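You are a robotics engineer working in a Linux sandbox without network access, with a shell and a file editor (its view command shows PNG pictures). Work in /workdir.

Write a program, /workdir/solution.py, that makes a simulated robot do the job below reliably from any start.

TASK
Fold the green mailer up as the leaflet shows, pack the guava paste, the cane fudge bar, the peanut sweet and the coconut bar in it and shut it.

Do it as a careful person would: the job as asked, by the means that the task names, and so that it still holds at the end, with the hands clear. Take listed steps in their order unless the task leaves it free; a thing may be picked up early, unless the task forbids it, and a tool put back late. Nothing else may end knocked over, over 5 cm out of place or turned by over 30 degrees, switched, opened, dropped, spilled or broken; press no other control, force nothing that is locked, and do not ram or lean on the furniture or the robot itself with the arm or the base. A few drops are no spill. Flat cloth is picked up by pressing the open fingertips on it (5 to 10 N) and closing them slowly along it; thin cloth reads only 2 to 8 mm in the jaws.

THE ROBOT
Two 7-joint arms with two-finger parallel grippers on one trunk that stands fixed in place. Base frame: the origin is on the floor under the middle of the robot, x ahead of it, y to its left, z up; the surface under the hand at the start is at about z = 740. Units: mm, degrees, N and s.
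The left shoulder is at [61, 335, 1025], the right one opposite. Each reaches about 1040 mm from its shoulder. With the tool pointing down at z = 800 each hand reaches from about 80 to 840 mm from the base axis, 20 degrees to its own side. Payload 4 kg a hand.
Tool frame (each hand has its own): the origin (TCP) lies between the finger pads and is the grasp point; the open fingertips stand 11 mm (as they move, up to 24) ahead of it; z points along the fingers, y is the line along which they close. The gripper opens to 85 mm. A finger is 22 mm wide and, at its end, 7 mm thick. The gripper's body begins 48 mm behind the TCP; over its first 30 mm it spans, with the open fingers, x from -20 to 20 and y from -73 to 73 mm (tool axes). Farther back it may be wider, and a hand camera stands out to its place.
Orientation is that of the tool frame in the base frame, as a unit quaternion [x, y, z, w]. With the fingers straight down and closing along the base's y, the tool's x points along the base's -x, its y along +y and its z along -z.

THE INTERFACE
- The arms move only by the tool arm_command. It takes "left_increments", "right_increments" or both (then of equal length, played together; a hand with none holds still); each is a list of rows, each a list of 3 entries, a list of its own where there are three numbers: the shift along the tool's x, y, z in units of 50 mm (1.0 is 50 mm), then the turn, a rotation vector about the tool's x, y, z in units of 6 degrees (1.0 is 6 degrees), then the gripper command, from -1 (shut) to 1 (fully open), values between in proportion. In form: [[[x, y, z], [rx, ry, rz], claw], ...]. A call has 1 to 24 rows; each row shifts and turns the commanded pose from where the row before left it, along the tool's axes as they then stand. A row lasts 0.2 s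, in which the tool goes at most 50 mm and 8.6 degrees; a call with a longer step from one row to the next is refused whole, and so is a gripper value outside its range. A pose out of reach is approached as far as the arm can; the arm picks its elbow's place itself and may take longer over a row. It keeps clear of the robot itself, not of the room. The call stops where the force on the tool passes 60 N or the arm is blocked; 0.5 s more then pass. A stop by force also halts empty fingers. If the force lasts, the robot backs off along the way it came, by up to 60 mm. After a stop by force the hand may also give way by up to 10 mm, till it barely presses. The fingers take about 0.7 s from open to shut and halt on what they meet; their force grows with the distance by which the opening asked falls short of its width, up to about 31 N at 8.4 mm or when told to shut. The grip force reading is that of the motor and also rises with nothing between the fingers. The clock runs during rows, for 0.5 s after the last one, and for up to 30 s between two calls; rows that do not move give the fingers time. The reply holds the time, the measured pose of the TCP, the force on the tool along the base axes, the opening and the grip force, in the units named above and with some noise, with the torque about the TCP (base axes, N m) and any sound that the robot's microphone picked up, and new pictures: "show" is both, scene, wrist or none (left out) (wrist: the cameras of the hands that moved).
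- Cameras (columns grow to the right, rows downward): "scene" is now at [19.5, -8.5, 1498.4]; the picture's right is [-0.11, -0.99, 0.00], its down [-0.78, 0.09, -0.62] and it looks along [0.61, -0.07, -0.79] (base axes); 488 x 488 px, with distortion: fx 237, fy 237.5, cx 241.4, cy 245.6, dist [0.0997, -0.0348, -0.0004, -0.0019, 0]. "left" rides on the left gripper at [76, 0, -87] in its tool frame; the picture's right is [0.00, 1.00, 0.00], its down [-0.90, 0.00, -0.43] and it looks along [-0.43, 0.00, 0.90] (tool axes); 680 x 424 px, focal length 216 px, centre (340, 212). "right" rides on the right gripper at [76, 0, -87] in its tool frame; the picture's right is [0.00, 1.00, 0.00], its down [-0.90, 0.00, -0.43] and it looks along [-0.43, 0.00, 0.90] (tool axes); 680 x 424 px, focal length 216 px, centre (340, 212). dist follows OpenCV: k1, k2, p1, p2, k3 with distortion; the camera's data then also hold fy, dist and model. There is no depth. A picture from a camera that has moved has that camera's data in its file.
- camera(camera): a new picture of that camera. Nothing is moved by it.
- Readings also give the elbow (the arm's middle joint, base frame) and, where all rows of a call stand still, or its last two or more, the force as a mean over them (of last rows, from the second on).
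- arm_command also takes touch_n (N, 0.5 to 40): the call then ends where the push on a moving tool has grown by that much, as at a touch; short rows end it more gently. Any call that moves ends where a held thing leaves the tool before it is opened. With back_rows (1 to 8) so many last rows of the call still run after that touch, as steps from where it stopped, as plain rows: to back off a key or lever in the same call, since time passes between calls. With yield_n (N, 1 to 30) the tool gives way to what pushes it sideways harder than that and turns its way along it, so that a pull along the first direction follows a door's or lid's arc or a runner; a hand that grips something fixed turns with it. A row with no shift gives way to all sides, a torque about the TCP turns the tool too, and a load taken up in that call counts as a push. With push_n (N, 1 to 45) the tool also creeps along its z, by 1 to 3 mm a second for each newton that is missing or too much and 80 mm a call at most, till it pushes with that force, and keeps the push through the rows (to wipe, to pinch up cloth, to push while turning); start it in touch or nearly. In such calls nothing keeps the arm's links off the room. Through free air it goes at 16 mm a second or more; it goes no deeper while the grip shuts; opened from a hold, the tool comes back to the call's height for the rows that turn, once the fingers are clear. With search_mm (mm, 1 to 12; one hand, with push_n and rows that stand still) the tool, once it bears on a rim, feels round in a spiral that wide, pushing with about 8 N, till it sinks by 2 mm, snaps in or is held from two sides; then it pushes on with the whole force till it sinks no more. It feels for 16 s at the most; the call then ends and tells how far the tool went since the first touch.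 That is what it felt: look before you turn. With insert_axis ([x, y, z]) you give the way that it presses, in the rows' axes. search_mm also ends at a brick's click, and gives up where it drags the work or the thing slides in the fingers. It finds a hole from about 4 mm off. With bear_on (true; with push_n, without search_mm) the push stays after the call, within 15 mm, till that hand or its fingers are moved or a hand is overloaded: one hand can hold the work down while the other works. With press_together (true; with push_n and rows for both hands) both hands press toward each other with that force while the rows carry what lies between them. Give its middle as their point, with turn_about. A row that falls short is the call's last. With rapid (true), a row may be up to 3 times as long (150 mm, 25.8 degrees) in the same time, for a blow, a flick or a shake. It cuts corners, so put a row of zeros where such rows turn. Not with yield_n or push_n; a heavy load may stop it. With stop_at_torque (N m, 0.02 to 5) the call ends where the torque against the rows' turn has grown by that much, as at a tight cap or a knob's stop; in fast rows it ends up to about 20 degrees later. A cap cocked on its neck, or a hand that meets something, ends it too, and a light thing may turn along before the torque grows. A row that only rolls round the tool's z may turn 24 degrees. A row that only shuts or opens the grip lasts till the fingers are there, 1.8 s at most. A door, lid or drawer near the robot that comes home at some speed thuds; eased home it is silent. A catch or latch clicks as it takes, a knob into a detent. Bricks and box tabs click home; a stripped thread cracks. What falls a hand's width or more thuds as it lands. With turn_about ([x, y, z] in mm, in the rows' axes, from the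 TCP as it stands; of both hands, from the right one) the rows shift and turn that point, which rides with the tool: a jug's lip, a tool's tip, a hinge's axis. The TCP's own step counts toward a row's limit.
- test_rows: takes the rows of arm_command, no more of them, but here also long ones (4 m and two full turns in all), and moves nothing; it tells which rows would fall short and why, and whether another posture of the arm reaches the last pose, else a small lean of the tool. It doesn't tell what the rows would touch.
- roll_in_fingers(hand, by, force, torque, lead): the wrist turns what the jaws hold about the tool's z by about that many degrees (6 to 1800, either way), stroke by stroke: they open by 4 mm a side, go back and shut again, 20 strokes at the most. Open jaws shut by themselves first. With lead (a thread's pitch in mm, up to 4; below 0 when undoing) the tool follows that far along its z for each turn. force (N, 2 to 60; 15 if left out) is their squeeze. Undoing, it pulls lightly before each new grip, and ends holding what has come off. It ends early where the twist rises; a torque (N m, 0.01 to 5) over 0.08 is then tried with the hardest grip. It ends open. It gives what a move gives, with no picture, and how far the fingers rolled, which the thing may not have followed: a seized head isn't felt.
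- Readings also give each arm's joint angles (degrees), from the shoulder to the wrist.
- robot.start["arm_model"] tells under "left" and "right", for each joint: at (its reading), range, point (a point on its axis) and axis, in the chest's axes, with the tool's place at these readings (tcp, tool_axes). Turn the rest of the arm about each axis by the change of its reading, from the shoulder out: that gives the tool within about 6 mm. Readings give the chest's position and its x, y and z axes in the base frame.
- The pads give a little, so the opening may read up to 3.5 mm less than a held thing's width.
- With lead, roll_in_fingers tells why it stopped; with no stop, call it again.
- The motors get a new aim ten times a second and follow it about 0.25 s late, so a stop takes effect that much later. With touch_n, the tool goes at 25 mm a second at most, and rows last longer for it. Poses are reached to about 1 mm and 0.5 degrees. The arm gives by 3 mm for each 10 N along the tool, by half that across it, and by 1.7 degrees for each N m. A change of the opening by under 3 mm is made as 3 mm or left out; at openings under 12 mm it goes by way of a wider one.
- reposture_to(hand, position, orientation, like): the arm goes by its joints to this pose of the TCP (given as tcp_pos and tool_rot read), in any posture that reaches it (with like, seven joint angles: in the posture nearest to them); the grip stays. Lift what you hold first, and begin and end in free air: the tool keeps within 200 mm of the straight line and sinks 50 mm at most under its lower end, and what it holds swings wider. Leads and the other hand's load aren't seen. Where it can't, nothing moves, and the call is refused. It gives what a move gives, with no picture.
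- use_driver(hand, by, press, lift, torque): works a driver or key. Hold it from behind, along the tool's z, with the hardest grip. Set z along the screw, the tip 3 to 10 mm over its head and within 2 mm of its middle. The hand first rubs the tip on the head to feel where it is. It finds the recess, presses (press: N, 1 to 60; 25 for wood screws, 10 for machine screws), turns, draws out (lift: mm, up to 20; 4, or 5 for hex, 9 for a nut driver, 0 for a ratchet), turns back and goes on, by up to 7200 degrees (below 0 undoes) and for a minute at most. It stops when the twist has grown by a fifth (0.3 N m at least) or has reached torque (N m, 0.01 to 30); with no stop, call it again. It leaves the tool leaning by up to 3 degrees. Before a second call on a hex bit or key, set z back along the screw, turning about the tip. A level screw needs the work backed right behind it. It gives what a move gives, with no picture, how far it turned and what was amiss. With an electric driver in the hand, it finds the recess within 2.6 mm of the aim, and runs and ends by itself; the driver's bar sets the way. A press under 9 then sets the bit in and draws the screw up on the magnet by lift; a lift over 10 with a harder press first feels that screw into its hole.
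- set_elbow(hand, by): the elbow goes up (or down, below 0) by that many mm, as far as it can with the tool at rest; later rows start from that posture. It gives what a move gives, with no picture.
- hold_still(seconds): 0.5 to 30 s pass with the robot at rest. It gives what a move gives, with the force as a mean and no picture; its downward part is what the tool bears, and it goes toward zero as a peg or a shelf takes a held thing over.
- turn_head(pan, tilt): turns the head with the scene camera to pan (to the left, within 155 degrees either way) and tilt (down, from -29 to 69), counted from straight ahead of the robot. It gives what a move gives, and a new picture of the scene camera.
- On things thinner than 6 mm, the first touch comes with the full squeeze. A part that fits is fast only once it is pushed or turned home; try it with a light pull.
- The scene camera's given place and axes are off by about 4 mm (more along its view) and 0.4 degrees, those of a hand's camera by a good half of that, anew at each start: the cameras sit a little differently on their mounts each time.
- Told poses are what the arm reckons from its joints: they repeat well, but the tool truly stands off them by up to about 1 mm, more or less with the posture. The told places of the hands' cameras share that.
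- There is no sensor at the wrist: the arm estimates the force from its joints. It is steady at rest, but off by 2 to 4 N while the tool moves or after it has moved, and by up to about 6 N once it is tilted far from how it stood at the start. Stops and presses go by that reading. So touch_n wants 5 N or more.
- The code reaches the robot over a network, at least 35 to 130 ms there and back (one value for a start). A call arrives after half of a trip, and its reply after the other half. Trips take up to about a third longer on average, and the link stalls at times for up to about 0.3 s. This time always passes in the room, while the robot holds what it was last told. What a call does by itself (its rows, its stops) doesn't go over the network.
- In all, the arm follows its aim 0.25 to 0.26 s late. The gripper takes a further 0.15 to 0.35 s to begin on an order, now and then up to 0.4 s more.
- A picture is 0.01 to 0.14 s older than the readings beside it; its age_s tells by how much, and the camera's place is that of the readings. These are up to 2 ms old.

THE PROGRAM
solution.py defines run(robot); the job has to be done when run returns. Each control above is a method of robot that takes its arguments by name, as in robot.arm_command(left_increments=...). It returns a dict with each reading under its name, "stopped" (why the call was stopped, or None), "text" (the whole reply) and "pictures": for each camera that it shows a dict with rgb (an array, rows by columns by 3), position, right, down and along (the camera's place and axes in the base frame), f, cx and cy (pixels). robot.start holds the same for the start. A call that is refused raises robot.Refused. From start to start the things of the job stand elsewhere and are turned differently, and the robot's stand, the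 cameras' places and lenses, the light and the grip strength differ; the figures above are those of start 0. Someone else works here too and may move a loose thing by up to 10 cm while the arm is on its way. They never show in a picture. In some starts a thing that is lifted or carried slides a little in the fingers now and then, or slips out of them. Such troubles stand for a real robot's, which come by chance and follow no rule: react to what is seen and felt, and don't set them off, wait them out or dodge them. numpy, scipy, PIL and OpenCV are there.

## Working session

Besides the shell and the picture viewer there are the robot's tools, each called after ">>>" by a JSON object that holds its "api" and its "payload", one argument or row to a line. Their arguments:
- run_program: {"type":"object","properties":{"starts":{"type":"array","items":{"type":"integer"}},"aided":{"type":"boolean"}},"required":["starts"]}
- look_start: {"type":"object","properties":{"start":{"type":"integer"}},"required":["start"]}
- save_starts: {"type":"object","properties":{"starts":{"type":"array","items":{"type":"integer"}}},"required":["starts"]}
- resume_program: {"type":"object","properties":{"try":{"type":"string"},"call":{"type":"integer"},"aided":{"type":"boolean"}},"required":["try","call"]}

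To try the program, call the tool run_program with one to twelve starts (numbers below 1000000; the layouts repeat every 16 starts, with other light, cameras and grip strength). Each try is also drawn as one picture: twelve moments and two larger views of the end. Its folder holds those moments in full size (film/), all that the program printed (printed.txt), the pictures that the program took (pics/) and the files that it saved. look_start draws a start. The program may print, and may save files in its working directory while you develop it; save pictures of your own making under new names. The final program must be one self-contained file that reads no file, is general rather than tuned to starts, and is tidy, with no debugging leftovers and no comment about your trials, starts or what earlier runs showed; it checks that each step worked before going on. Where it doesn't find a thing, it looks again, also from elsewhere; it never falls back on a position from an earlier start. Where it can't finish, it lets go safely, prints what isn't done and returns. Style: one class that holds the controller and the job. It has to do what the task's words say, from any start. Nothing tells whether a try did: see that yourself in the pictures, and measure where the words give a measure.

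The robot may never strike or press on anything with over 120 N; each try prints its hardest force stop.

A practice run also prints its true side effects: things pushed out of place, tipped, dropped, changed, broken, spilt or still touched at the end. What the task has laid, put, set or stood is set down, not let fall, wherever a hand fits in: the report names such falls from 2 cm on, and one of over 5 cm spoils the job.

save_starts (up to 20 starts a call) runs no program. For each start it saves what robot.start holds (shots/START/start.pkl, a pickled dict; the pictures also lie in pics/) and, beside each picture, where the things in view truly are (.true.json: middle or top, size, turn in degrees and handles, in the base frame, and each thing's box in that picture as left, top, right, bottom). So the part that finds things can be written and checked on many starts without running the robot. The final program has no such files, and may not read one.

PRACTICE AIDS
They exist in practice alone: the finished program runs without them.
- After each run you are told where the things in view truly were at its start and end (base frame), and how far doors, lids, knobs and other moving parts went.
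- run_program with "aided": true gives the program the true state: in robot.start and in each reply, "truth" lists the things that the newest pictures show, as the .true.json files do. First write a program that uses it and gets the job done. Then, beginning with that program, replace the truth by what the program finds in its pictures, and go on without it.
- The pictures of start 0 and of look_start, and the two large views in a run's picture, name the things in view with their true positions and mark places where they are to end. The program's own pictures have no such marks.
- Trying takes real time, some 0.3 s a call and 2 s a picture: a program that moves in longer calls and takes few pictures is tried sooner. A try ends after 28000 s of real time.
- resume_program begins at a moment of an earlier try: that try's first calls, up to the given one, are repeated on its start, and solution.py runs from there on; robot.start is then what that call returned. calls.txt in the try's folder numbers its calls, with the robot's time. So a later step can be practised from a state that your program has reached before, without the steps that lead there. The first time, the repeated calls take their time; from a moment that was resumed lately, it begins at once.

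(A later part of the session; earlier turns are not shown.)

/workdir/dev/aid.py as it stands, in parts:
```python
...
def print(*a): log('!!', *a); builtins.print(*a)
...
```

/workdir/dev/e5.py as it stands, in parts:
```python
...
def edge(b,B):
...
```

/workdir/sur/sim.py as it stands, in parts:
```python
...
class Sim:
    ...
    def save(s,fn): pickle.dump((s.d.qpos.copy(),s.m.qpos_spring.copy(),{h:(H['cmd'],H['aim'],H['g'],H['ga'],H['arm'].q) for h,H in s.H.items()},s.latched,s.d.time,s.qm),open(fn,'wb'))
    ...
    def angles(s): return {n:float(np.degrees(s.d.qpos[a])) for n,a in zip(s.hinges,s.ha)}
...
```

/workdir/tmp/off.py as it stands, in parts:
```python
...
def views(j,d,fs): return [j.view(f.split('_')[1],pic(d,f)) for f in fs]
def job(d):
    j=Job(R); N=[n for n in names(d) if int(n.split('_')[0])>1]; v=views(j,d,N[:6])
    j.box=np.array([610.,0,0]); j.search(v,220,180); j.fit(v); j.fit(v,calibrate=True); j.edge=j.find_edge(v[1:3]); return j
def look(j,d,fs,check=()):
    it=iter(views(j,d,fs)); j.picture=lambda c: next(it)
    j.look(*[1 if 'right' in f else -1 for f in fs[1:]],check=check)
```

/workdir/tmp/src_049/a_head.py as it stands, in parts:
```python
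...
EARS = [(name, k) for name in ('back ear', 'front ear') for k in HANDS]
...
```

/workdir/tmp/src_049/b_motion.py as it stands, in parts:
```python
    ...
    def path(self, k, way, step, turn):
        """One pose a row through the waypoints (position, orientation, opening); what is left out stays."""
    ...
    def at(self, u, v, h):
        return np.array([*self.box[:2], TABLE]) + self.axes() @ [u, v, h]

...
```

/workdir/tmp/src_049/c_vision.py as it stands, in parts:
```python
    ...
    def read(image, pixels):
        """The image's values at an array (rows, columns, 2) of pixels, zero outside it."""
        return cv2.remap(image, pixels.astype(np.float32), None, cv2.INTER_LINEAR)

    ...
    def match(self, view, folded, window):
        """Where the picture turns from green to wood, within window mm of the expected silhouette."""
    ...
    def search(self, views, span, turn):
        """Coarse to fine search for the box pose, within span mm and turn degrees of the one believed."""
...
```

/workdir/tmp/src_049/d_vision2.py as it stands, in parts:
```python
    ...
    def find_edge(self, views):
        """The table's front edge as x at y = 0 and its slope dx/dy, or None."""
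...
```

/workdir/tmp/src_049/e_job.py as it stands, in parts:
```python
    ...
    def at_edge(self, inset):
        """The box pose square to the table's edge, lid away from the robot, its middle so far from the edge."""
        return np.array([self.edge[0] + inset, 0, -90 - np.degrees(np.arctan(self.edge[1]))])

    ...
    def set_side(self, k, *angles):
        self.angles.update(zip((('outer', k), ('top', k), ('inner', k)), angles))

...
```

View /workdir/tmp/m148.png

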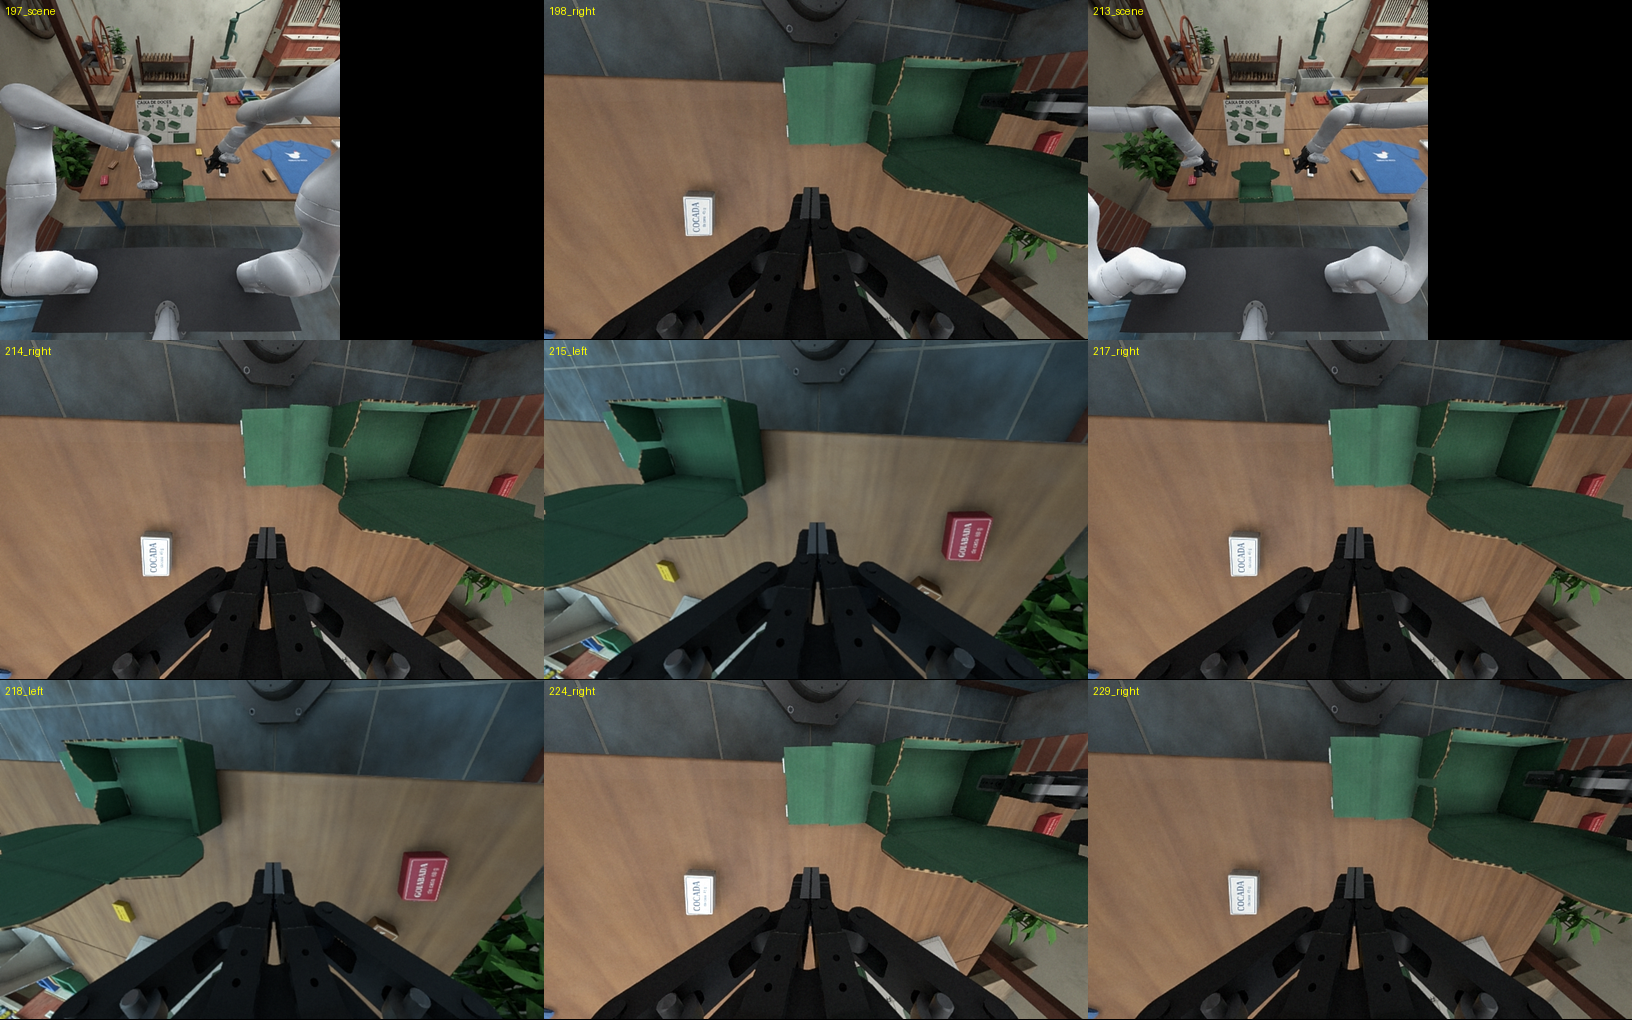

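```bash
cd /workdir; sed -n 168,206p runs/049_start148/calls.txt | cut -c1-200; cat dev/aid.py | head -120; ls dev tmp/*.py | tr '\n' ' '; cat runs/049_start148/pics/198_right.json; ls runs/049_start148/pics | grep -v png | head -20
```

```text
168 300.0 s arm_command
169 302.7 s arm_command
170 303.5 s arm_command
171 305.4 s arm_command
172 306.7 s arm_command
173 306.8 s camera
174 306.8 s camera
175 308.9 s arm_command
176 310.7 s arm_command
177 311.7 s arm_command
178 313.2 s arm_command
179 314.0 s arm_command
180 315.9 s arm_command
181 317.4 s arm_command
182 318.3 s arm_command
183 320.1 s arm_command
184 322.4 s arm_command
185 336.0 s reposture_to
186 336.9 s reposture_to
187 338.6 s arm_command
188 338.7 s camera
189 338.8 s camera
190 338.8 s camera
191 339.3 s camera
192 339.4 s camera
193 339.5 s camera
194 341.4 s arm_command
195 344.1 s arm_command
196 344.9 s arm_command
197 345.8 s arm_command
198 345.9 s camera
199 346.0 s camera
200 346.9 s arm_command
201 347.8 s arm_command
202 348.6 s arm_command
203 348.6 s camera
204 348.7 s camera
205 350.8 s arm_command
206 352.5 s arm_command


# ======================================================================== development harness (not in the final program)
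import os, sys, pickle, builtins, json, traceback
START = int(os.getcwd().split('start')[-1].split('_')[0])
def log(*a):
    with open('log.txt', 'a') as f: builtins.print(*a, file=f)
def print(*a): log('!!', *a); builtins.print(*a)
def short(n): return n if isinstance(n, str) else 'LR'[n[1] > 0] + ''.join(w[:3] for w in n[0].split())
TRUE = {'front wall': 'front', 'back wall': 'back', 'lid': 'lid', 'tuck flap': 'tuck'}
for k_, h_ in HANDS.items():
    TRUE.update({f'{h_} front ear': ('front ear', k_), f'{h_} back ear': ('back ear', k_), f'{h_} outer wall': ('outer', k_), f'{h_} wall top': ('top', k_), f'{h_} inner wall': ('inner', k_), f'{h_} lid wing': ('wing', k_)})
class Spy:
    def __init__(s, robot): s.r = robot; s.start = robot.start; s.Refused = robot.Refused; s.n = 0; s.truth = {}
    def __getattr__(s, name):
        def call(**kw):
            out = getattr(s.r, name)(**kw); s.n += 1
            for t in out.get('truth') or []: s.truth[t['name']] = t
            if name != 'camera':
                for l in out['text'].split('\n'):
                    if l and not l.startswith(('left_', 'right_', 'time_s', 'chest', 'head', 'left joints', 'right joints')): log('    >>', l)
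                with open('joints.txt', 'a') as f: builtins.print(json.dumps([s.job.where()] + [[out[h + '_tcp_pos'], out[h + '_tool_rot'], out[h + '_joint angles']] for h in ('left', 'right')]), file=f)
            return out
        return call
class Dev(Job):
    KEEP = ('aim', 'grip', 'mount', 'mount_certainty', 'box', 'angles', 'sweets', 'packed', 'piles', 'edge', 'clicks', 'table_views')
    def __init__(s, robot):
        spy = Spy(robot); spy.job = s; super().__init__(spy); s.sur = type(robot).__name__ == 'Sim'; s.raw = robot; s.nlook = 0; s.n0 = 0; s.first = 0; s.last = 99; s.shots = []
    def where(s):
        f = sys._getframe(1)
        while f and (f.f_code.co_name in ('call', 'where', 'move', 'move_both', 'wait', 'reposture', 'look', '<genexpr>', 'picture', 'watch', 'sight', 'travel', 'carry', '<listcomp>')): f = f.f_back
        return f'{f.f_code.co_name}:{f.f_lineno}'
    def move_both(s, ways, *a, **kw):
        try: return super().move_both(ways, *a, **kw)
        finally:
            L = s.state; o = []; f = lambda v: ','.join(f'{x:.0f}' for x in v); A = s.axes().T
            for k in ways:
                h = HANDS[k]; p, R = s.pose(k); e = A @ (p - s.aim[k][0]); F = A @ L[h + '_force']; an = np.linalg.norm(Rotation.from_matrix(R @ s.aim[k][1].T).as_rotvec(degrees=True))
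                t = (f' e={f(e)} F={f(F)}' if np.abs(e).max() > 2.6 or np.abs(F).max() > 5.5 else '') + (f' a={an:.0f}' if an > 2.5 else '') + (f" w={L[h + '_gripper_width']}/{L[h + '_gripper_force']:.0f}N" if abs(s.width(k) - s.grip[k]) > 1.1 else '')
                if t: o.append(h[0].upper() + t)
            log(f"[{s.where()}] {L['time_s']}", *o)
    def picture(s, camera):
        r = s.robot.camera(camera=camera); s.shots.append((camera, r['pictures'][camera])); return s.view(camera, r['pictures'][camera])
    def dump(s, tag, **more):
        if not s.sur: pickle.dump(dict(tag=tag, t=s.state['time_s'], shots=s.shots, truth=dict(s.robot.truth), mount=s.mount, after=(s.box, dict(s.angles)), **more), open(f'look{s.nlook:02}.pkl', 'wb'))
        s.nlook += 1; s.shots = []
    def compare(s, tag, check=()):
        T = s.robot.truth; b = T.get('green mailer'); o = [f'{s.box[0]:.1f},{s.box[1]:.1f},{s.box[2]:.1f}']
        if b: o.append(f"err {s.box[0] - b['centre'][0]:.1f},{s.box[1] - b['centre'][1]:.1f},{wrap(s.box[2] - b['yaw']):.1f}" + (f" tilt {b['tilt']}" if b['tilt'] > .5 else ''))
        for n, key in TRUE.items():
            t = T.get('green mailer ' + n); mine = s.angles[key]
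            if t and (abs(t['now'] - mine) > (4 if isinstance(key, str) else 17) or key in check) or not t and not b and (key in check or key in ('front', 'back')): o.append(f"{short(key)}={mine:.0f}" + (f"/{t['now']:.0f}" if t else ''))
        if s.shots: o.append('gw %.2f,%.3f' % tuple(s.cover([s.view(*x) for x in s.shots], [s.box])[:, 0]))
        log(f'  {tag}#{s.nlook}', *o)
    def look(s, *hands, check=()):
        s.robot.truth = {}; s.shots = []; before = (s.box, dict(s.angles))
        try: return super().look(*hands, check=check)
        finally: s.compare('look ' + s.where().split(':')[0], check); s.dump('look', before=before, check=check)
    def survey(s):
        try: super().survey()
        finally: s.compare('survey'); log('   edge', np.round(s.edge, 3) if s.edge is not None else None, *[np.round(m, 1).tolist() for m in s.mount.values()]); s.dump('survey')
    def sight(s, views, name, centre, span, floor=0.):
        best = max((s.spot(v, name, centre, span, floor) for v in views), key=lambda m: m[0]); t = s.robot.truth.get(name); p = best[1]
        if s.sur: return np.array([*t['centre'][:2], t['yaw']], float) if (np.abs(np.array(t['centre'][:2]) - centre) <= span).all() else None
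        spot = s.spot; s.spot = lambda *a: best
        try: out = super().sight(views[:1], name, centre, span, floor)
        finally: del s.spot
        log(f'  sight#{s.nlook}', name[:5], f'{best[0]:.2f}', 'NONE' if out is None else '', '' if p is None else f'{p[0]:.0f},{p[1]:.0f},{p[2]:.0f}' + (f" err {p[0] - t['centre'][0]:.1f},{p[1] - t['centre'][1]:.1f},{wrap(p[2] - t['yaw'], 180):.0f} z{t['centre'][2]:.0f}" if t else ''))
        if len(views) == 1: s.dump('sight', name=name, args=(centre, span, floor))
        return out
    def attempt(s, what, step):
        i = [w for w, _ in s.steps()].index(what)
        if i < s.first: return True
        if i > s.last: return False
        log(f"== step {i} {what} call {s.n0 + s.robot.n} t={s.state['time_s']}")
        pickle.dump(({k: getattr(s, k, None) for k in s.KEEP}, s.n0 + s.robot.n), open(f'step{i}.pkl', 'wb'))
        if s.sur: s.raw.save(f'sim{i}.pkl')
        ok = super().attempt(what, step)
        if s.sur: s.raw.snap(what[-22:])
        return ok
    def withdraw(s):
        log('   TRUE', *[f"{short(TRUE[t['name'][13:]])}={t['now']:.0f}" if 'now' in t else f"{t['name'][:5]}{t['centre']}{t['yaw']}" for c in CAMERAS for t in s.robot.camera(camera=c).get('truth') or [] if 'centre' in t or 'now' in t][:22])
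        if GIVE_UP: raise SystemExit
        super().withdraw()
    def resume(s, folder, i):
        kept, s.n0 = pickle.load(open(f'/workdir/{folder}/step{i}.pkl', 'rb')); s.__dict__.update(kept); s.first = i
        log('resumed', [np.round(s.pose(k)[0] - s.aim[k][0], 1).tolist() for k in HANDS])
GIVE_UP = False
def run(robot):
    j = Dev(robot)
    try: plan(j)
    except SystemExit: pass
    except Exception: log(traceback.format_exc()); raise
def plan(j): j.work()
tmp/feas.py tmp/fp.py tmp/fp2.py tmp/g1.py tmp/ik1.py tmp/lib2.py tmp/mont33.py tmp/mp.py tmp/nr.py tmp/o.py tmp/o134.py tmp/off.py tmp/p.py tmp/p2.py tmp/p3.py tmp/p4.py tmp/p5.py tmp/p6.py tmp/rep.py tmp/sc.py tmp/slips.py tmp/solution_034.py tmp/solution_043.py tmp/solution_048.py tmp/solution_049.py tmp/st134.py tmp/t1.py tmp/t10.py tmp/t11.py tmp/t2.py tmp/t20.py tmp/t21.py tmp/t22.py tmp/t23.py tmp/t24.py tmp/t25.py tmp/t26.py tmp/t27.py tmp/t3.py tmp/t30.py tmp/t31.py tmp/t32.py tmp/t4.py tmp/t40.py tmp/t41.py tmp/t42.py tmp/t43.py tmp/t44.py tmp/t45.py tmp/t46.py tmp/t47.py tmp/t48.py tmp/t49.py tmp/t5.py tmp/t6.py tmp/t7.py tmp/t8.py tmp/t9.py tmp/tab.py tmp/z.py  dev: aid.py core.py e1.py e2.py e3.py e4.py e5.py e6.py e7.py e8.py lib.py lk.py r1.py r2.py r3.py r4.py r5.py r6.py r7.py r8.py steps.py tv.py vis.py {"position": [416.8, -245.4, 981.5], "right": [-0.0264, 0.9656, 0.2589], "down": [0.9061, -0.0863, 0.4141], "along": [0.4221, 0.2455, -0.8727], "f": 215.5, "cx": 340.0, "cy": 212.0, "age_s": 0.053}000_left.json
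000_right.json
000_scene.json
001_scene.json
007_scene.json
008_left.json
009_right.json
013_scene.json
014_left.json
015_right.json
020_scene.json
021_right.json
022_left.json
027_left.json
030_left.json
046_scene.json
047_right.json
048_left.json
051_scene.json
052_right.json
```

```bash
cd /workdir; cat tmp/rep.py; echo ------; cat tmp/off.py | head -60; echo -----; cat mk.sh; cat tmp/mont33.py
```

```text
import sys,re,glob
for r in sorted(glob.glob(f'runs/{sys.argv[1]}_start*/')):
    L=open(r+'log.txt').read().split('\n'); o=[]
    ts=[(l.split()[2],float(l.split('t=')[1])) for l in L if l.startswith('== step')]
    n=lambda w:sum(l.startswith('['+w) for l in L)
    for l in L:
        if 'Trouble' in l or 'Not done' in l or 'NONE' in l or 'Trace' in l: o.append(l.strip()[:110])
        elif '>>' in l and 'click' not in l and 'stops so far' not in l: o.append(l.strip()[:70])
        m=re.search(r'(look|survey|sight).* err ([-\d.]+),([-\d.]+),([-\d.]+)',l)
        if m and 'NONE' not in l and (max(abs(float(m[2])),abs(float(m[3])))>(4.5 if m[1]=='sight' else 2.5) or abs(float(m[4]))>(3 if m[1]=='sight' else 1.3)): o.append(l.strip()[:110])
        m=re.match(r'\[(\w+):\d+\].*F=(-?\d+),(-?\d+),(-?\d+)',l)
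        if m and m[1] not in('press','drag','slide','seat','withdraw','go_home') and max(abs(int(x)) for g in re.findall(r'F=(-?\d+),(-?\d+),(-?\d+)',l) for x in g)>=float(sys.argv[2] if len(sys.argv)>2 else 16) and not (m[1] in('back_wall','close_lid')): o.append(l.strip()[:90])
    print('--',r[5:-1],'pos %.0f s'%(ts[2][1]-ts[1][1]) if len(ts)>2 else '','slides',sum('look slide' in l for l in L),'shifts',n('shift_sweet')//2,'scans',n('scan')//3,'ovh',sum('look overhang' in l for l in L),'sq',sum('look square' in l for l in L), [l.split('look ')[1] for l in L if 'look shut' in l][-1:] )
    for x in o: print('     ',x)
------
import sys,json,glob,os
sys.path.insert(0,'/workdir')
import numpy as np, importlib
from PIL import Image
import solution as S
from solution import *
def pic(d,f):
    p=json.load(open(f'runs/{d}/pics/{f}.json')); p['rgb']=np.array(Image.open(f'runs/{d}/pics/{f}.png').convert('RGB')); return p
def names(d): return sorted((os.path.basename(f)[:-4] for f in glob.glob(f'runs/{d}/pics/*.png')),key=lambda n:int(n.split('_')[0]))
class R: start=dict(left_tcp_pos=[0,0,0],right_tcp_pos=[0,0,0],left_tool_rot=[0,1,0,0],right_tool_rot=[0,1,0,0],left_gripper_width=0,right_gripper_width=0)
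def views(j,d,fs): return [j.view(f.split('_')[1],pic(d,f)) for f in fs]
def job(d):
    j=Job(R); N=[n for n in names(d) if int(n.split('_')[0])>1]; v=views(j,d,N[:6])
    j.box=np.array([610.,0,0]); j.search(v,220,180); j.fit(v); j.fit(v,calibrate=True); j.edge=j.find_edge(v[1:3]); return j
def look(j,d,fs,check=()):
    it=iter(views(j,d,fs)); j.picture=lambda c: next(it)
    j.look(*[1 if 'right' in f else -1 for f in fs[1:]],check=check)
-----
#!/bin/bash
cd /workdir; cat src/[a-e]_*.py "$@" > solution.py
import sys,glob,os
from PIL import Image, ImageDraw
run=sys.argv[1]
ds=sorted(glob.glob(f'runs/{run}_start*'))
for tag,idx in (('before',-2),('after',-1)):
    W,H=420,330
    M=Image.new('RGB',(W*4,H*((len(ds)+3)//4)))
    for i,d in enumerate(ds):
        fs=sorted(glob.glob(d+'/pics/*_right.png'),key=lambda f:int(os.path.basename(f).split('_')[0]))
        im=Image.open(fs[idx]).convert('RGB')
        print(d,fs[idx][-16:],im.size)
        im=im.crop((130,0,550,330))
        ImageDraw.Draw(im).text((5,5),d.split('start')[1],fill=(255,0,0))
        M.paste(im,(W*(i%4),H*(i//4)))
    M.save(f'tmp/m_{run}_{tag}.png')
```

```bash
cd /workdir; cat > tmp/t60.py <<'E'
import sys; sys.path.insert(0,'tmp')
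from off import *
d='049_start148'
j=job(d); print('edge',j.edge,'box',j.box)
def setup():
    j.box=j.at_edge(17); j.angles.update(front=88,back=88); 
    for e in EARS: j.angles[e]=90
    j.set_side(-1,90,90,90)
def ov(k):
    x,y,_=j.at(225*k,-45,0); return j.edge[0]+j.edge[1]*y-x
setup(); j.set_side(-1,0,0,0)
look(j,d,['170_scene','171_left']); print(j.box,ov(1),ov(-1))
setup()
for fs in (['197_scene','198_right'],['213_scene','214_right','215_left'],['216_scene','217_right','218_left'],['223_scene','224_right'],['228_scene','229_right']):
    look(j,d,fs); print(fs,j.box.round(1),round(ov(1),1),round(ov(-1),1), j.find_edge(views(j,d,fs[1:])))
E
python3 tmp/t60.py
```

```text
edge [ 4.12358366e+02 -4.73378612e-03] box [541.97826393 -28.26498342 -93.50952451]
[435.80883512   0.6823409  -88.57530168] 17.008257782194903 26.067113946597317
['197_scene', '198_right'] [433.4  -3.  -88. ] 17.1 30.9 None
['213_scene', '214_right', '215_left'] [438.2  -1.4 -88.5] 14.2 24.1 [ 4.11084535e+02 -5.12550995e-03]
['216_scene', '217_right', '218_left'] [438.3  -1.4 -88.5] 14.2 23.8 [ 4.11076429e+02 -4.99267312e-03]
['223_scene', '224_right'] [438.   -5.2 -88.1] 12.8 25.9 None
['228_scene', '229_right'] [431.2  -2.5 -89.1] 23.7 28.7 None
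```

```bash
cd /workdir; python3 - <<'E'
from PIL import Image, ImageDraw
import glob,os
M=Image.new('RGB',(1600,1200))
items=[('049_start161','380_right'),('049_start161','432_right'),('049_start161','452_right'),('049_start162',None),('049_start161','381_left'),('049_start161','433_left'),('049_start161','453_left'),('049_start162','L')]
for i,(d,f) in enumerate(items):
    if f in (None,'L'):
        c='right' if f is None else 'left'
        f=os.path.basename(sorted(glob.glob(f'runs/{d}/pics/*_{c}.png'))[-1])[:-4]
    im=Image.open(f'runs/{d}/pics/{f}.png').convert('RGB')
    im=im.crop((380,40,660,250) if 'right' in f else (20,40,300,250)).resize((533,400),Image.LANCZOS).point(lambda v:min(255,int(v*1.5)))
    ImageDraw.Draw(im).text((5,5),d+' '+f,fill=(255,255,0))
    M.paste(im,(533*(i%3),400*(i//3)))
M.save('tmp/m.png')
E
cat runs/049_start161/printed.txt
```

```text
Trouble in shutting the lid: the lid does not go home
Trouble in clearing the hands: a pose is out of reach
The mailer is folded, packed and shut.
```

View /workdir/tmp/m.png

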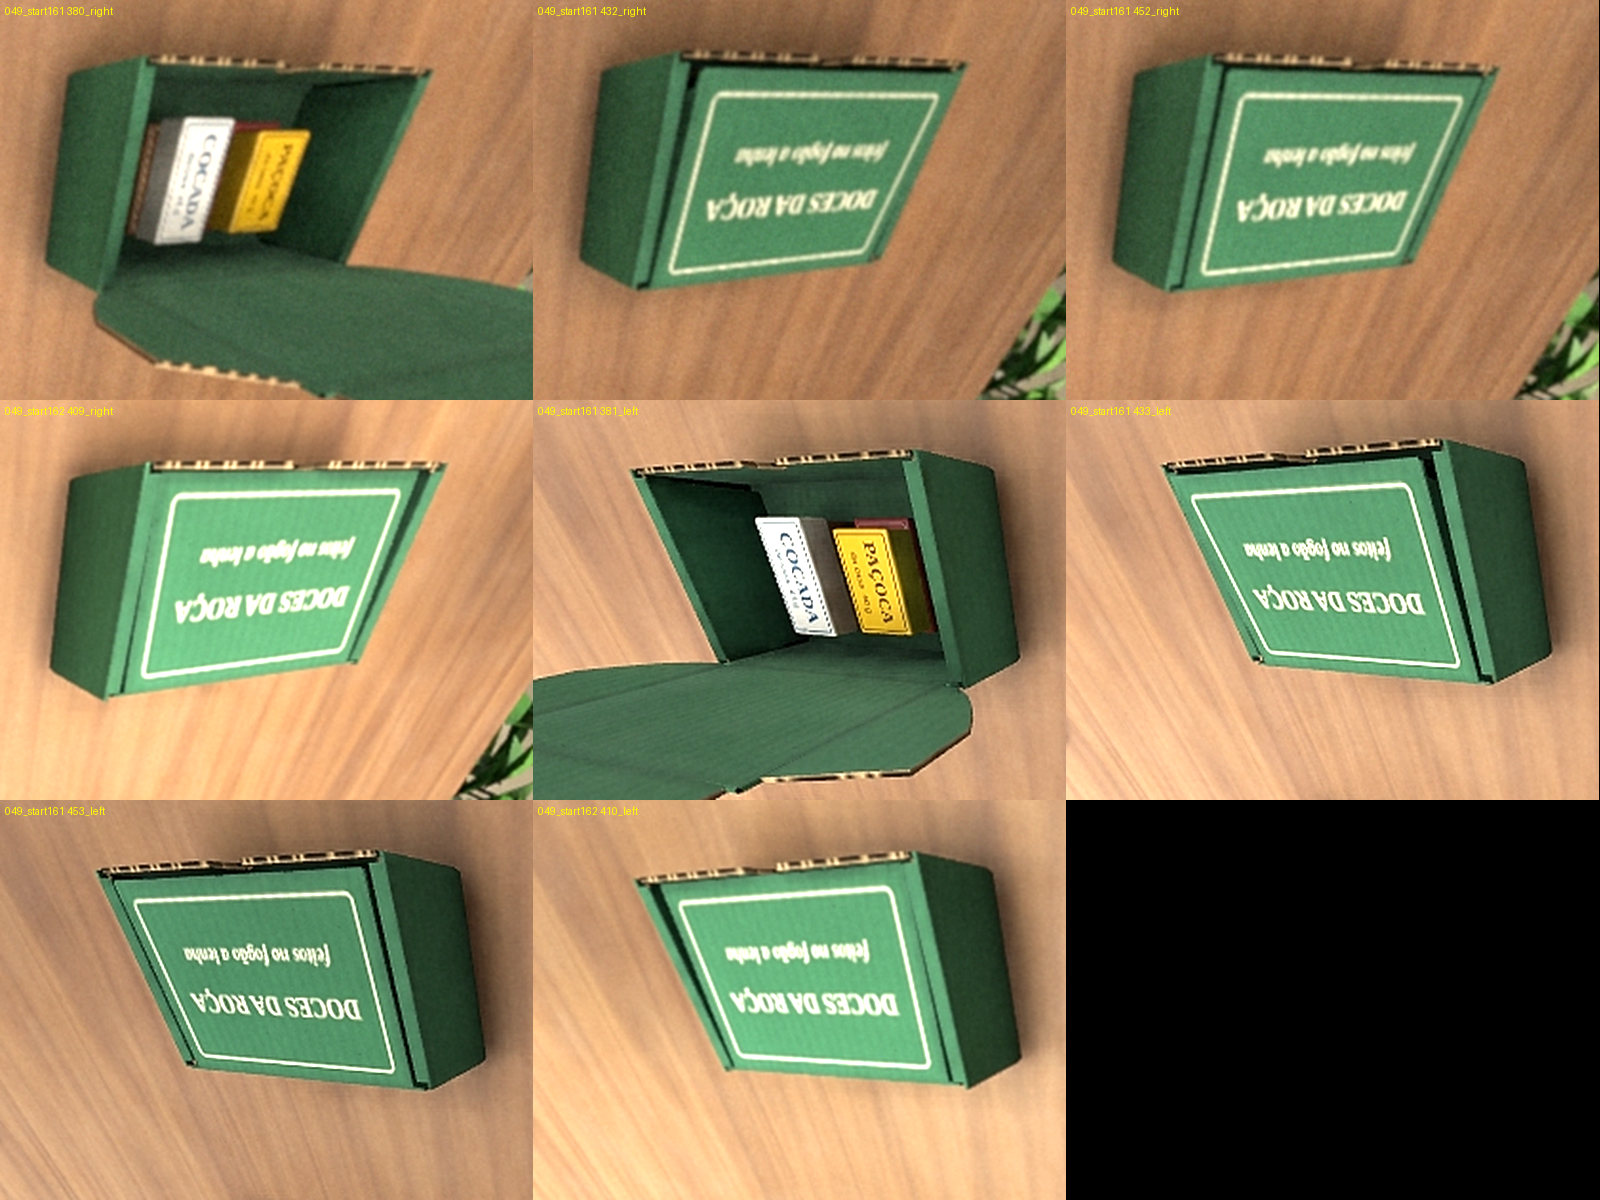

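```bash
cd /workdir; ls runs | sed 's/_start.*//' | uniq -c | tail -22 | tr '\n' ';'; echo; for r in $(ls runs | sed 's/_start.*//' | uniq | tail -22); do echo -n "$r: "; for d in runs/${r}_start*; do echo -n "${d##*start}$([ -f $d/log.txt ] && echo '*') "; done; echo; done; grep -h "press_lid" runs/05[01]*/log.txt | head -20; cat tmp/p.py
```

```text
     12 030;      1 031;      1 032;     12 033;     12 034;      1 035;      1 036;      1 037;      1 038;      1 039;      1 040;      1 041;     12 042;     12 043;      1 044;      1 045;      1 046;      2 047;     12 048;     12 049;      1 050;      1 051;
030: 32* 33* 34* 35* 36* 37* 38* 39* 40* 41* 43* 90* 
031: 36* 
032: 36* 
033: 108 109 110 111 112 113 114 115 116 117 118 119 
034: 1001 1002 1003 1004 1005 1006 1007 1008 120 121 122 123 
035: 1005* 
036: 1005* 
037: 1004* 
038: 1004* 
039: 1007* 
040: 1007* 
041: 1004* 
042: 1003* 1004* 1005* 1007* 120* 123* 124* 125* 126* 127* 128* 129* 
043: 130 131 132 133 134 135 136 137 138 139 140 141 
044: 134* 
045: 134* 
046: 134* 
047: 125* 132* 
048: 144 145 146 147 148 149 150 151 152 153 154 155 
049: 148 156 157 158 159 160 161 162 163 164 165 166 
050: 161* 
051: 161* 
def truth(j, tag):
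    T = {}
    for c in CAMERAS:
        for t in j.robot.camera(camera=c).get('truth') or []: T[t['name']] = t
    log('   TRUE', tag, *[f"{short(TRUE[n[13:]])}={t['now']:.1f}@{t['centre']}" for n, t in T.items() if 'now' in t and n[13:] in ('lid', 'tuck flap', 'back wall', 'front wall', 'left lid wing', 'right lid wing', 'left inner wall', 'right inner wall')])
def plan(j):
    j.box = np.array([590.6, -0.2, -90.4]); j.grip = {1: 0, -1: 0}
    log(j.state['time_s'], j.state['text'])
    log('local', j.local(-1), j.local(-1) + j.axes().T @ j.pose(-1)[1][:, 2] * TIP)
    o = j.brace(HALF_SHUT)[1]
    log('aim48', j.touch((0, -28, 48), -UP, o)[0], 'pose', j.pose(-1)[0])
    truth(j, 'start')
```

```bash
cd /workdir; for f in runs/0[345]*/log.txt; do l=$(grep "look shut" $f | tail -1); [ -n "$l" ] && echo "${f:5:13} $l" | cut -c1-170; done | tail -70; ls tmp/m_*_after.png
```

```text
030_start32/l   look shut#53 596.0,0.9,-87.2 err 1.0,-0.1,-0.2 lid=90/92 tuck=90/88 Rwin=90/89 Lwin=90/89 gw 0.94,0.000
030_start33/l   look shut#49 596.3,0.7,-88.3 err 0.3,-0.3,-0.3 lid=90/92 tuck=90/88 Rwin=90/89 Lwin=90/89 gw 0.96,0.000
030_start34/l   look shut#47 591.8,2.5,-88.2 err -1.2,0.5,-0.2 lid=90/91 tuck=90/88 Rwin=90/89 Lwin=90/89 gw 0.93,0.001
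030_start35/l   look shut#45 592.4,-1.3,-88.9 err 1.4,-0.3,0.1 lid=86/91 tuck=90/88 Rwin=90/89 Lwin=90/89 gw 0.96,0.000
030_start36/l   look shut#41 595.6,-1.3,-88.0 err 0.6,-0.3,-0.0 lid=90/91 tuck=90/88 Rwin=90/89 Lwin=90/89 gw 0.94,0.003
030_start37/l   look shut#46 594.4,-1.1,-88.2 err 1.4,-0.1,-0.2 lid=89/92 tuck=90/88 Rwin=90/89 Lwin=90/89 gw 0.92,0.006
030_start38/l   look shut#57 592.4,0.3,-88.2 err 0.4,-1.7,-0.2 lid=90/92 tuck=90/88 Rwin=90/89 Lwin=90/89 gw 0.94,0.000
030_start39/l   look shut#46 594.2,-2.6,-88.0 err 1.2,-0.6,0.0 lid=90/92 tuck=90/88 Rwin=90/89 Lwin=90/89 gw 0.95,0.000
030_start40/l   look shut#65 592.9,-1.2,-88.0 err -0.1,-1.2,-0.0 lid=91/92 tuck=90/88 Rwin=90/89 Lwin=90/89 gw 0.94,0.002
030_start41/l   look shut#43 591.7,2.4,-87.7 err 0.7,1.4,0.3 lid=86/91 tuck=90/88 Rwin=90/89 Lwin=90/89 gw 0.94,0.002
030_start43/l   look shut#48 594.0,-0.3,-87.9 err 1.0,-0.3,0.1 lid=86/92 tuck=90/88 Rwin=90/89 Lwin=90/89 gw 0.93,0.000
030_start90/l   look shut#53 594.5,0.0,-88.7 err -0.5,0.0,0.3 lid=90/91 tuck=90/88 Rwin=90/89 Lwin=90/89 gw 0.93,0.000
032_start36/l   look shut#4 595.0,-0.4,-88.6 err 1.0,-0.4,0.4 lid=68/67 tuck=30/39 Rwin=90/88 Lwin=90/88 gw 0.92,0.003
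042_start1003   look shut#49 593.1,1.8,-88.7 err 0.1,1.8,0.3 lid=90/92 tuck=90/88 Rwin=90/89 Lwin=90/89 gw 0.90,0.006
042_start1004   look shut#70 591.8,2.1,-88.3 err 0.8,1.1,-0.3 lid=90/92 tuck=90/88 Rwin=90/89 Lwin=90/89 gw 0.96,0.000
042_start1005   look shut#48 596.3,-0.5,-88.5 err 0.3,-0.5,0.5 lid=90/92 tuck=90/88 Rwin=90/89 Lwin=90/89 gw 0.93,0.000
042_start1007   look shut#47 595.6,-0.4,-87.8 err 0.6,-0.4,0.2 lid=90/92 tuck=90/88 Rwin=90/89 Lwin=90/89 gw 0.96,0.001
042_start120/   look shut#57 596.4,-0.8,-87.1 err 0.4,0.2,-0.1 lid=90/92 tuck=90/88 Rwin=90/89 Lwin=90/89 gw 0.94,0.004
042_start123/   look shut#48 592.3,1.4,-87.9 err 0.3,0.4,0.1 lid=86/91 tuck=90/88 Rwin=90/89 Lwin=90/89 gw 0.96,0.000
042_start124/   look shut#64 592.9,0.8,-88.0 err -0.1,-0.2,-0.0 lid=90/92 tuck=90/88 Rwin=90/89 Lwin=90/89 gw 0.96,0.001
042_start125/   look shut#43 592.6,-1.1,-88.3 err 0.6,-0.1,-0.3 lid=90/92 tuck=90/88 Rwin=90/89 Lwin=90/89 gw 0.92,0.001
042_start126/   look shut#46 592.7,-1.6,-88.5 err 0.7,0.4,-0.5 lid=86/92 tuck=90/88 Rwin=90/89 Lwin=90/89 gw 0.93,0.000
042_start127/   look shut#50 593.4,3.7,-86.8 err 0.4,0.7,0.2 lid=86/91 tuck=90/88 Rwin=90/89 Lwin=90/89 gw 0.90,0.002
042_start128/   look shut#57 592.1,-2.5,-88.4 err -0.9,-0.5,-0.4 lid=90/92 tuck=90/88 Rwin=90/89 Lwin=90/89 gw 0.95,0.000
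042_start129/   look shut#47 592.6,-0.9,-88.2 err 0.6,0.1,-0.2 lid=89/92 tuck=90/88 Rwin=90/89 Lwin=90/89 gw 0.94,0.001
045_start134/   look shut#14 594.7,1.8,-88.8 err -0.3,-0.2,0.2 lid=85/92 tuck=90/88 Rwin=90/89 Lwin=90/89 gw 0.95,0.000
046_start134/   look shut#14 592.7,0.2,-88.5 err -0.3,0.2,-0.5 lid=91/91 tuck=90/88 Rwin=90/89 Lwin=90/89 gw 0.94,0.002
047_start125/   look shut#55 590.9,-0.1,-88.7 err -0.1,-0.1,-0.7 lid=90/92 tuck=90/88 Rwin=90/89 Lwin=90/89 gw 0.93,0.002
047_start132/   look shut#47 594.1,1.4,-88.0 err -0.9,1.4,0.0 lid=85/92 tuck=90/88 Rwin=90/89 Lwin=90/89 gw 0.92,0.020
tmp/m_033_after.png
tmp/m_043_after.png
tmp/m_047_after.png
tmp/m_048_after.png
tmp/m_049_after.png
```

```bash
cd /workdir; python3 tmp/mont33.py 034 >/dev/null; cat runs/037_start1004/log.txt | tail -25 | cut -c1-260; echo ....; cat runs/038_start1004/log.txt | tail -25 | cut -c1-260; echo ....; cat runs/041_start1004/log.txt | tail -20 | cut -c1-260; echo ...; cat runs/050_start161/log.txt | tail -12 | cut -c1-300
```

```text
time_s: 742.4
left_tcp_pos: [521.4, 329.6, 1070.7]
left_tool_rot: [0.699, -0.694, 0.12, -0.124]
left_force: [-0.3, 0.9, 0.0]
left_wrist_torque: [-0.35, 0.0, 0.07]
left_gripper_width: 0.0
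left_gripper_force: 30.1
left_joint angles: [-56.5, 23.7, -79.7, 96.1, 33.8, 62.8, 59.9]
left_elbow: [141.0, 472.1, 1413.0]
right_tcp_pos: [519.1, -330.5, 1070.2]
right_tool_rot: [0.794, -0.366, 0.124, -0.469]
right_force: [-0.3, 0.0, -1.4]
right_wrist_torque: [0.06, 0.19, 0.07]
right_gripper_width: 0.0
right_gripper_force: 30.3
right_joint angles: [-71.6, 85.3, -127.0, 112.5, 67.2, 63.5, -98.1]
right_elbow: [177.1, -732.0, 1064.0]
left joints allow a turn about the tool's z of: [140.0, -260.0]
right joints allow a turn about the tool's z of: [190.0, -280.0]
chest position: [0.1, 0.1, 1024.7]
chest axes: [[1.0, 0.0, 0.0], [0.0, 1.0, 0.0], [0.0, 0.0, 1.0]]
head pan, tilt: [0.1, 51.9]
[-329.6  -68.6  330.7]  box [594.0, -1.0, 741.0]
[plan:1479] 743.7
lid=91.5 front wall=89.3 tuck flap=88.0 box [594.0, -1.0, 741.0]
....
back wall=91.3 front wall=89.4 lid=53.6 tuck flap=0.0 box [592.0, -1.0, 742.0]-90.0
[leave_wing:1261] 676.7
[leave_wing:1262] 677.9
[fold_tuck:1274] 682.7
[fold_tuck:1275] 686.3 R w=3.2/33N
[leave_wing:1261] 688.0
[leave_wing:1262] 689.2
[brace_lid:1266] 695.2
[brace_lid:1268] 696.7 L e=-3,3,0 F=0,4,1
[fold_tuck:1281] 709.0 R w=3.2/33N
[fold_tuck:1282] 712.7 R w=3.2/33N
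[fold_tuck:1283] 714.6
[fold_tuck:1284] 715.6
back wall=91.3 front wall=89.5 lid=54.8 tuck flap=50.1 box [589.0, 1.0, 741.0]-89.0
[close_lid:1296] 719.4
[close_lid:1297] 722.8 R e=-0,-3,0 F=-1,-6,1
[close_lid:1298] 724.0 L e=-2,3,2 F=1,4,4
[close_lid:1300] 725.5
[close_lid:1301] 727.7
[close_lid:1302] 729.6
back wall=91.3 front wall=89.2 lid=86.4 tuck flap=93.0 box [591.0, 0.0, 741.0]-89.0
[press_lid:1308] 731.1
[press_lid:1309] 734.0 L e=-2,2,5 F=-3,-1,13
[press_lid:1310] 735.2
back wall=91.1 front wall=89.3 lid=91.5 tuck flap=88.0
....
[leave_wing:1261] 687.8
[leave_wing:1262] 688.9
[brace_lid:1266] 694.9
[brace_lid:1268] 696.5 L e=-2,3,0 F=0,4,2
[fold_tuck:1281] 708.7 R w=3.2/33N
[fold_tuck:1282] 712.4 R w=3.2/33N
[fold_tuck:1283] 714.4
[fold_tuck:1284] 716.1
[close_lid:1296] 719.7
[close_lid:1297] 723.0 R e=-1,-3,0 F=-0,-5,1
[close_lid:1298] 724.5 L e=-2,3,2 F=0,4,3
[close_lid:1300] 725.8
[close_lid:1301] 728.0
[close_lid:1302] 730.1
back wall=91.3 front wall=89.4 lid=83.8 tuck flap=95.3 box [593.0, 0.0, 741.0]-88.0
[plan:1495] 732.4
[plan:1496] 735.3 L e=-2,3,5 F=-3,-2,12
back wall=91.1 front wall=89.3 lid=91.5 tuck flap=88.0
[plan:1497] 737.4
back wall=91.1 front wall=89.3 lid=91.5 tuck flap=88.0
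...
   TRUE 48 lid=91.5@[594.0, -1.0, 797.0] front=89.3@[539.0, -3.0, 770.0] tuck=88.0@[542.0, -2.0, 769.0] Rwin=88.9@[597.0, -83.0, 776.0] back=91.1@[647.0, 1.0, 771.0] Rinn=85.5@[596.0, -87.0, 771.0] Linn=91.0@[591.0, 86.0, 771.0]
[plan:1531] 677.5 L e=0,0,10 F=-4,-5,15
h 54.365297573701355 [-4.6, 4.4, 15.4]
   TRUE 44 lid=91.5@[594.0, -1.0, 797.0] front=89.3@[539.0, -3.0, 770.0] tuck=88.0@[542.0, -2.0, 769.0] Rwin=88.9@[597.0, -83.0, 776.0] back=91.1@[647.0, 1.0, 771.0] Linn=91.0@[591.0, 85.0, 771.0] Rinn=85.5@[596.0, -87.0, 771.0]
[plan:1531] 679.5 L e=0,0,14 F=-6,-7,22
h 54.16529757370131 [-6.5, 5.9, 21.9]
   TRUE 40 lid=91.5@[594.0, -1.0, 797.0] front=89.3@[539.0, -3.0, 770.0] tuck=88.0@[542.0, -2.0, 769.0] Rwin=88.9@[597.0, -83.0, 776.0] back=91.1@[647.0, 1.0, 771.0] Linn=91.0@[591.0, 85.0, 771.0] Rinn=85.5@[596.0, -87.0, 771.0]
[plan:1531] 681.4 L e=0,0,18 F=-7,-8,27
h 54.0652975737014 [-7.9, 7.2, 26.8]
   TRUE 36 lid=91.5@[594.0, -1.0, 797.0] front=89.3@[539.0, -3.0, 770.0] tuck=88.0@[542.0, -3.0, 769.0] Rwin=88.9@[597.0, -83.0, 776.0] back=91.1@[647.0, 1.0, 771.0] Linn=91.0@[591.0, 85.0, 771.0] Rinn=85.5@[596.0, -87.0, 771.0]
[plan:1533] 683.0
   TRUE end lid=91.5@[594.0, -1.0, 797.0] front=89.3@[539.0, -3.0, 770.0] tuck=88.1@[543.0, -3.0, 769.0] Rwin=88.9@[597.0, -83.0, 776.0] Rinn=85.5@[596.0, -87.0, 771.0] Linn=91.0@[591.0, 85.0, 771.0] back=91.1@[647.0, 1.0, 771.0]Traceback (most recent call last):
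  File "/workdir/tmp/mont33.py", line 10, in <module>
    im=Image.open(fs[idx]).convert('RGB')
                  ~~^^^^^
IndexError: list index out of range
```

View /workdir/tmp/m_034_after.png

```text
The path /workdir/tmp/m_034_after.png does not exist. Please provide a valid path.
```

```bash
cd /workdir; cat > tmp/t61.py <<'E'
import glob,re,numpy as np
for f in sorted(glob.glob('runs/0[34]*/log.txt')):
    L=open(f).read().split('\n'); edge=None; o=[]
    for l in L:
        m=re.match(r'\s+edge \[\s*([-\d.e+]+)\s+([-\d.e+]+)\s*\]',l)
        if m: edge=float(m[1]),float(m[2])
        m=re.match(r'\s+look (overhang|right_side)#\d+ ([-\d.]+),([-\d.]+),([-\d.]+)',l)
        if m and edge:
            x,y,a=map(float,m.groups()[1:]); c,s=np.cos(np.radians(a)),np.sin(np.radians(a))
            r=[]
            for k in (-1,1):
                u,v=225*k,-45; X,Y=x+c*u-s*v,y+s*u+c*v; r.append(edge[0]+edge[1]*Y-X)
            o.append(f'{m[1][0]}:{r[0]:.0f}/{r[1]:.0f}')
    F=[re.search(r'F=\S+',l)[0] for l in L if l.startswith('[lift_side') and 'F=' in l]
    if o: print(f[5:-8],edge and round(edge[0]),*o,*F)
E
python3 tmp/t61.py
```

```text
030_start32 412 o:28/19 r:29/18
030_start33 411 o:28/19 r:26/15 r:25/21
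030_start34 411 o:28/19 r:24/19 F=-2,1,6 F=-1,-0,6
030_start35 413 o:28/18 r:28/20
030_start36 412 o:27/20 r:24/19
030_start37 413 o:27/19 r:25/18
030_start38 411 o:27/15 o:28/25 r:28/24
030_start39 412 o:27/18 r:27/17 r:27/24
030_start40 412 o:28/18 r:26/17 r:24/24
030_start41 412 o:26/18 r:27/19
030_start43 461 o:28/19 r:29/19
030_start90 411 o:26/20 r:25/20
042_start1003 460 o:29/13 o:28/19 r:25/18
042_start1004 412 o:29/16 o:30/17 o:30/17 o:30/18 r:30/15 r:27/23
042_start1005 411 o:29/17 o:28/25 r:28/24
042_start1007 412 o:26/19 r:23/17 r:24/23
042_start120 411 o:29/20 r:27/17 F=2,0,6
042_start123 461 o:28/18 r:27/17 r:26/24
042_start124 412 o:28/18 r:28/18
042_start125 411 o:27/17 r:27/17
042_start126 461 o:28/18 r:27/15 r:26/23
042_start127 412 o:29/18 r:28/16 r:25/24
042_start128 411 o:28/16 o:27/25 r:25/25
042_start129 412 o:29/17 o:27/25 r:28/25
047_start125 411 o:28/17 o:28/25 r:27/24
047_start132 411 o:27/17 r:27/14 r:25/22
```

```bash
cd /workdir; cat > tmp/t62.py <<'E'
import glob,re,numpy as np,collections
D=collections.defaultdict(list)
for f in sorted(glob.glob('runs/04[27]*/log.txt')+glob.glob('runs/030*/log.txt')):
    L=open(f).read().split('\n'); new='030' not in f
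    for i,l in enumerate(L):
        m=re.match(r'\[(\w+):(\d+)\] [\d.]+(.*)',l)
        if m and new:
            key=m[1]+':'+m[2]+('' if '042' in f else 'b')
            if '042' not in f: continue
            F=[max(abs(int(x)) for x in g) for g in re.findall(r'F=(-?\d+),(-?\d+),(-?\d+)',l)]
            if F: D[key+' F'].append(max(F))
            w=re.findall(r'w=([\d.]+)',l)
            if w and m[1] in('roll_in','pinch_wall','fold_wings','fold_tuck'): D[key+' w']+=list(map(float,w))
            e=re.findall(r'e=-?\d+,-?\d+,(-?\d+)',l)
            if e and m[1] in('roll_in','press','press_lid'): D[key+' ez']+=list(map(int,e))
        m=re.match(r'\s+look (\w+)#',l)
        if m:
            for n in('front','back'):
                a=re.search(r' %s=(\d+)'%n,l)
                if a: D[f'look {m[1]} {n}'].append(int(a[1]))
            g=re.search(r'gw ([\d.]+),([\d.]+)',l)
            if g: D[f'look {m[1]} green'].append(float(g[1])); D[f'look {m[1]} wood/green'].append(round(float(g[2])/max(float(g[1]),.01),3))
for k in sorted(D):
    v=np.array(D[k]); 
    if k.endswith(' F') and v.max()<14: continue
    print(f'{k:32s} n={len(v):3d} min {v.min():6.2f} med {np.median(v):6.2f} max {v.max():6.2f}')
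E
python3 tmp/t62.py
```

```text
back_wall:954 F                  n= 12 min  12.00 med  14.00 max  17.00
drag:864 F                       n= 73 min  12.00 med  16.00 max  31.00
drag:869 F                       n=168 min  11.00 med  15.00 max  30.00
drag:870 F                       n= 73 min  14.00 med  17.00 max  36.00
fold_tuck:1290 w                 n= 12 min   3.10 med   3.20 max   3.30
fold_tuck:1296 w                 n= 12 min   3.10 med   3.20 max   3.60
fold_tuck:1297 w                 n= 12 min   2.70 med   3.00 max   3.20
fold_wings:1263 w                n= 24 min   2.70 med   2.80 max   3.20
fold_wings:1268 w                n= 24 min   2.70 med   3.20 max   3.30
fold_wings:1270 w                n= 24 min   3.10 med   3.20 max   3.30
front_wall:984 F                 n= 12 min   8.00 med  11.00 max  16.00
look back_wall back              n= 26 min  85.00 med  86.00 max  87.00
look back_wall green             n= 52 min   0.67 med   0.91 max   1.00
look back_wall wood/green        n= 52 min   0.00 med   0.00 max   0.15
look carry_box green             n=  6 min   0.78 med   0.92 max   0.95
look carry_box wood/green        n=  6 min   0.00 med   0.01 max   0.11
look carry_in green              n= 24 min   0.91 med   0.94 max   0.96
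look carry_in wood/green         n= 24 min   0.00 med   0.00 max   0.01
look ears front                  n=  8 min  76.00 med 104.00 max 105.00
look ears green                  n= 78 min   0.79 med   0.85 max   0.90
look ears wood/green             n= 78 min   0.00 med   0.01 max   0.10
look fold_wings green            n= 24 min   0.79 med   0.81 max   0.84
look fold_wings wood/green       n= 24 min   0.11 med   0.13 max   0.14
look front_wall back             n=  1 min  77.00 med  77.00 max  77.00
look front_wall front            n= 26 min  87.00 med  89.00 max  90.00
look front_wall green            n= 26 min   0.82 med   0.84 max   0.85
look front_wall wood/green       n= 26 min   0.01 med   0.02 max   0.10
look overhang green              n= 35 min   0.72 med   0.78 max   0.80
look overhang wood/green         n= 35 min   0.00 med   0.01 max   0.17
look pack green                  n=122 min   0.77 med   0.87 max   0.95
look pack wood/green             n=122 min   0.00 med   0.05 max   0.15
look pack_sweet green            n=107 min   0.77 med   0.87 max   0.96
look pack_sweet wood/green       n=107 min   0.00 med   0.05 max   0.16
look position green              n=120 min   0.95 med   0.97 max   1.00
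look position wood/green         n=120 min   0.00 med   0.00 max   0.01
look right_side green            n= 35 min   0.81 med   0.87 max   0.90
look right_side wood/green       n= 35 min   0.00 med   0.00 max   0.08
look shut green                  n= 40 min   0.77 med   0.93 max   0.96
look shut wood/green             n= 40 min   0.00 med   0.00 max   0.11
look slide green                 n=168 min   0.47 med   0.61 max   0.67
look slide wood/green            n=168 min   0.00 med   0.00 max   0.06
look square green                n= 26 min   0.73 med   0.78 max   0.80
look square wood/green           n= 26 min   0.00 med   0.01 max   0.15
pinch_wall:1168 w                n= 12 min   9.40 med   9.60 max   9.80
pinch_wall:1171 w                n= 12 min   9.40 med   9.60 max   9.80
press:914 F                      n=110 min  15.00 med  31.00 max  39.00
press:914 ez                     n=110 min   7.00 med  15.00 max  17.00
press_lid:1326 F                 n= 15 min  10.00 med  12.00 max  14.00
press_lid:1326 ez                n= 15 min   6.00 med   7.00 max   8.00
roll_in:1130 w                   n=  2 min  42.20 med  42.20 max  42.20
roll_in:1131 F                   n=  4 min   7.00 med   8.00 max  32.00
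roll_in:1131 ez                  n=  4 min   1.00 med   3.00 max  15.00
roll_in:1131 w                   n=  5 min   9.70 med  27.20 max  30.00
roll_in:1134 ez                  n=  3 min  -1.00 med   3.00 max   3.00
roll_in:1134 w                   n= 25 min   9.70 med  21.20 max  23.90
roll_in:1136 ez                  n=  6 min  -1.00 med   1.00 max   1.00
roll_in:1136 w                   n= 26 min   9.10 med   9.25 max  15.30
seat:1149 F                      n= 24 min  22.00 med  25.50 max  28.00
slide:876 F                      n= 37 min  13.00 med  15.00 max  19.00
```

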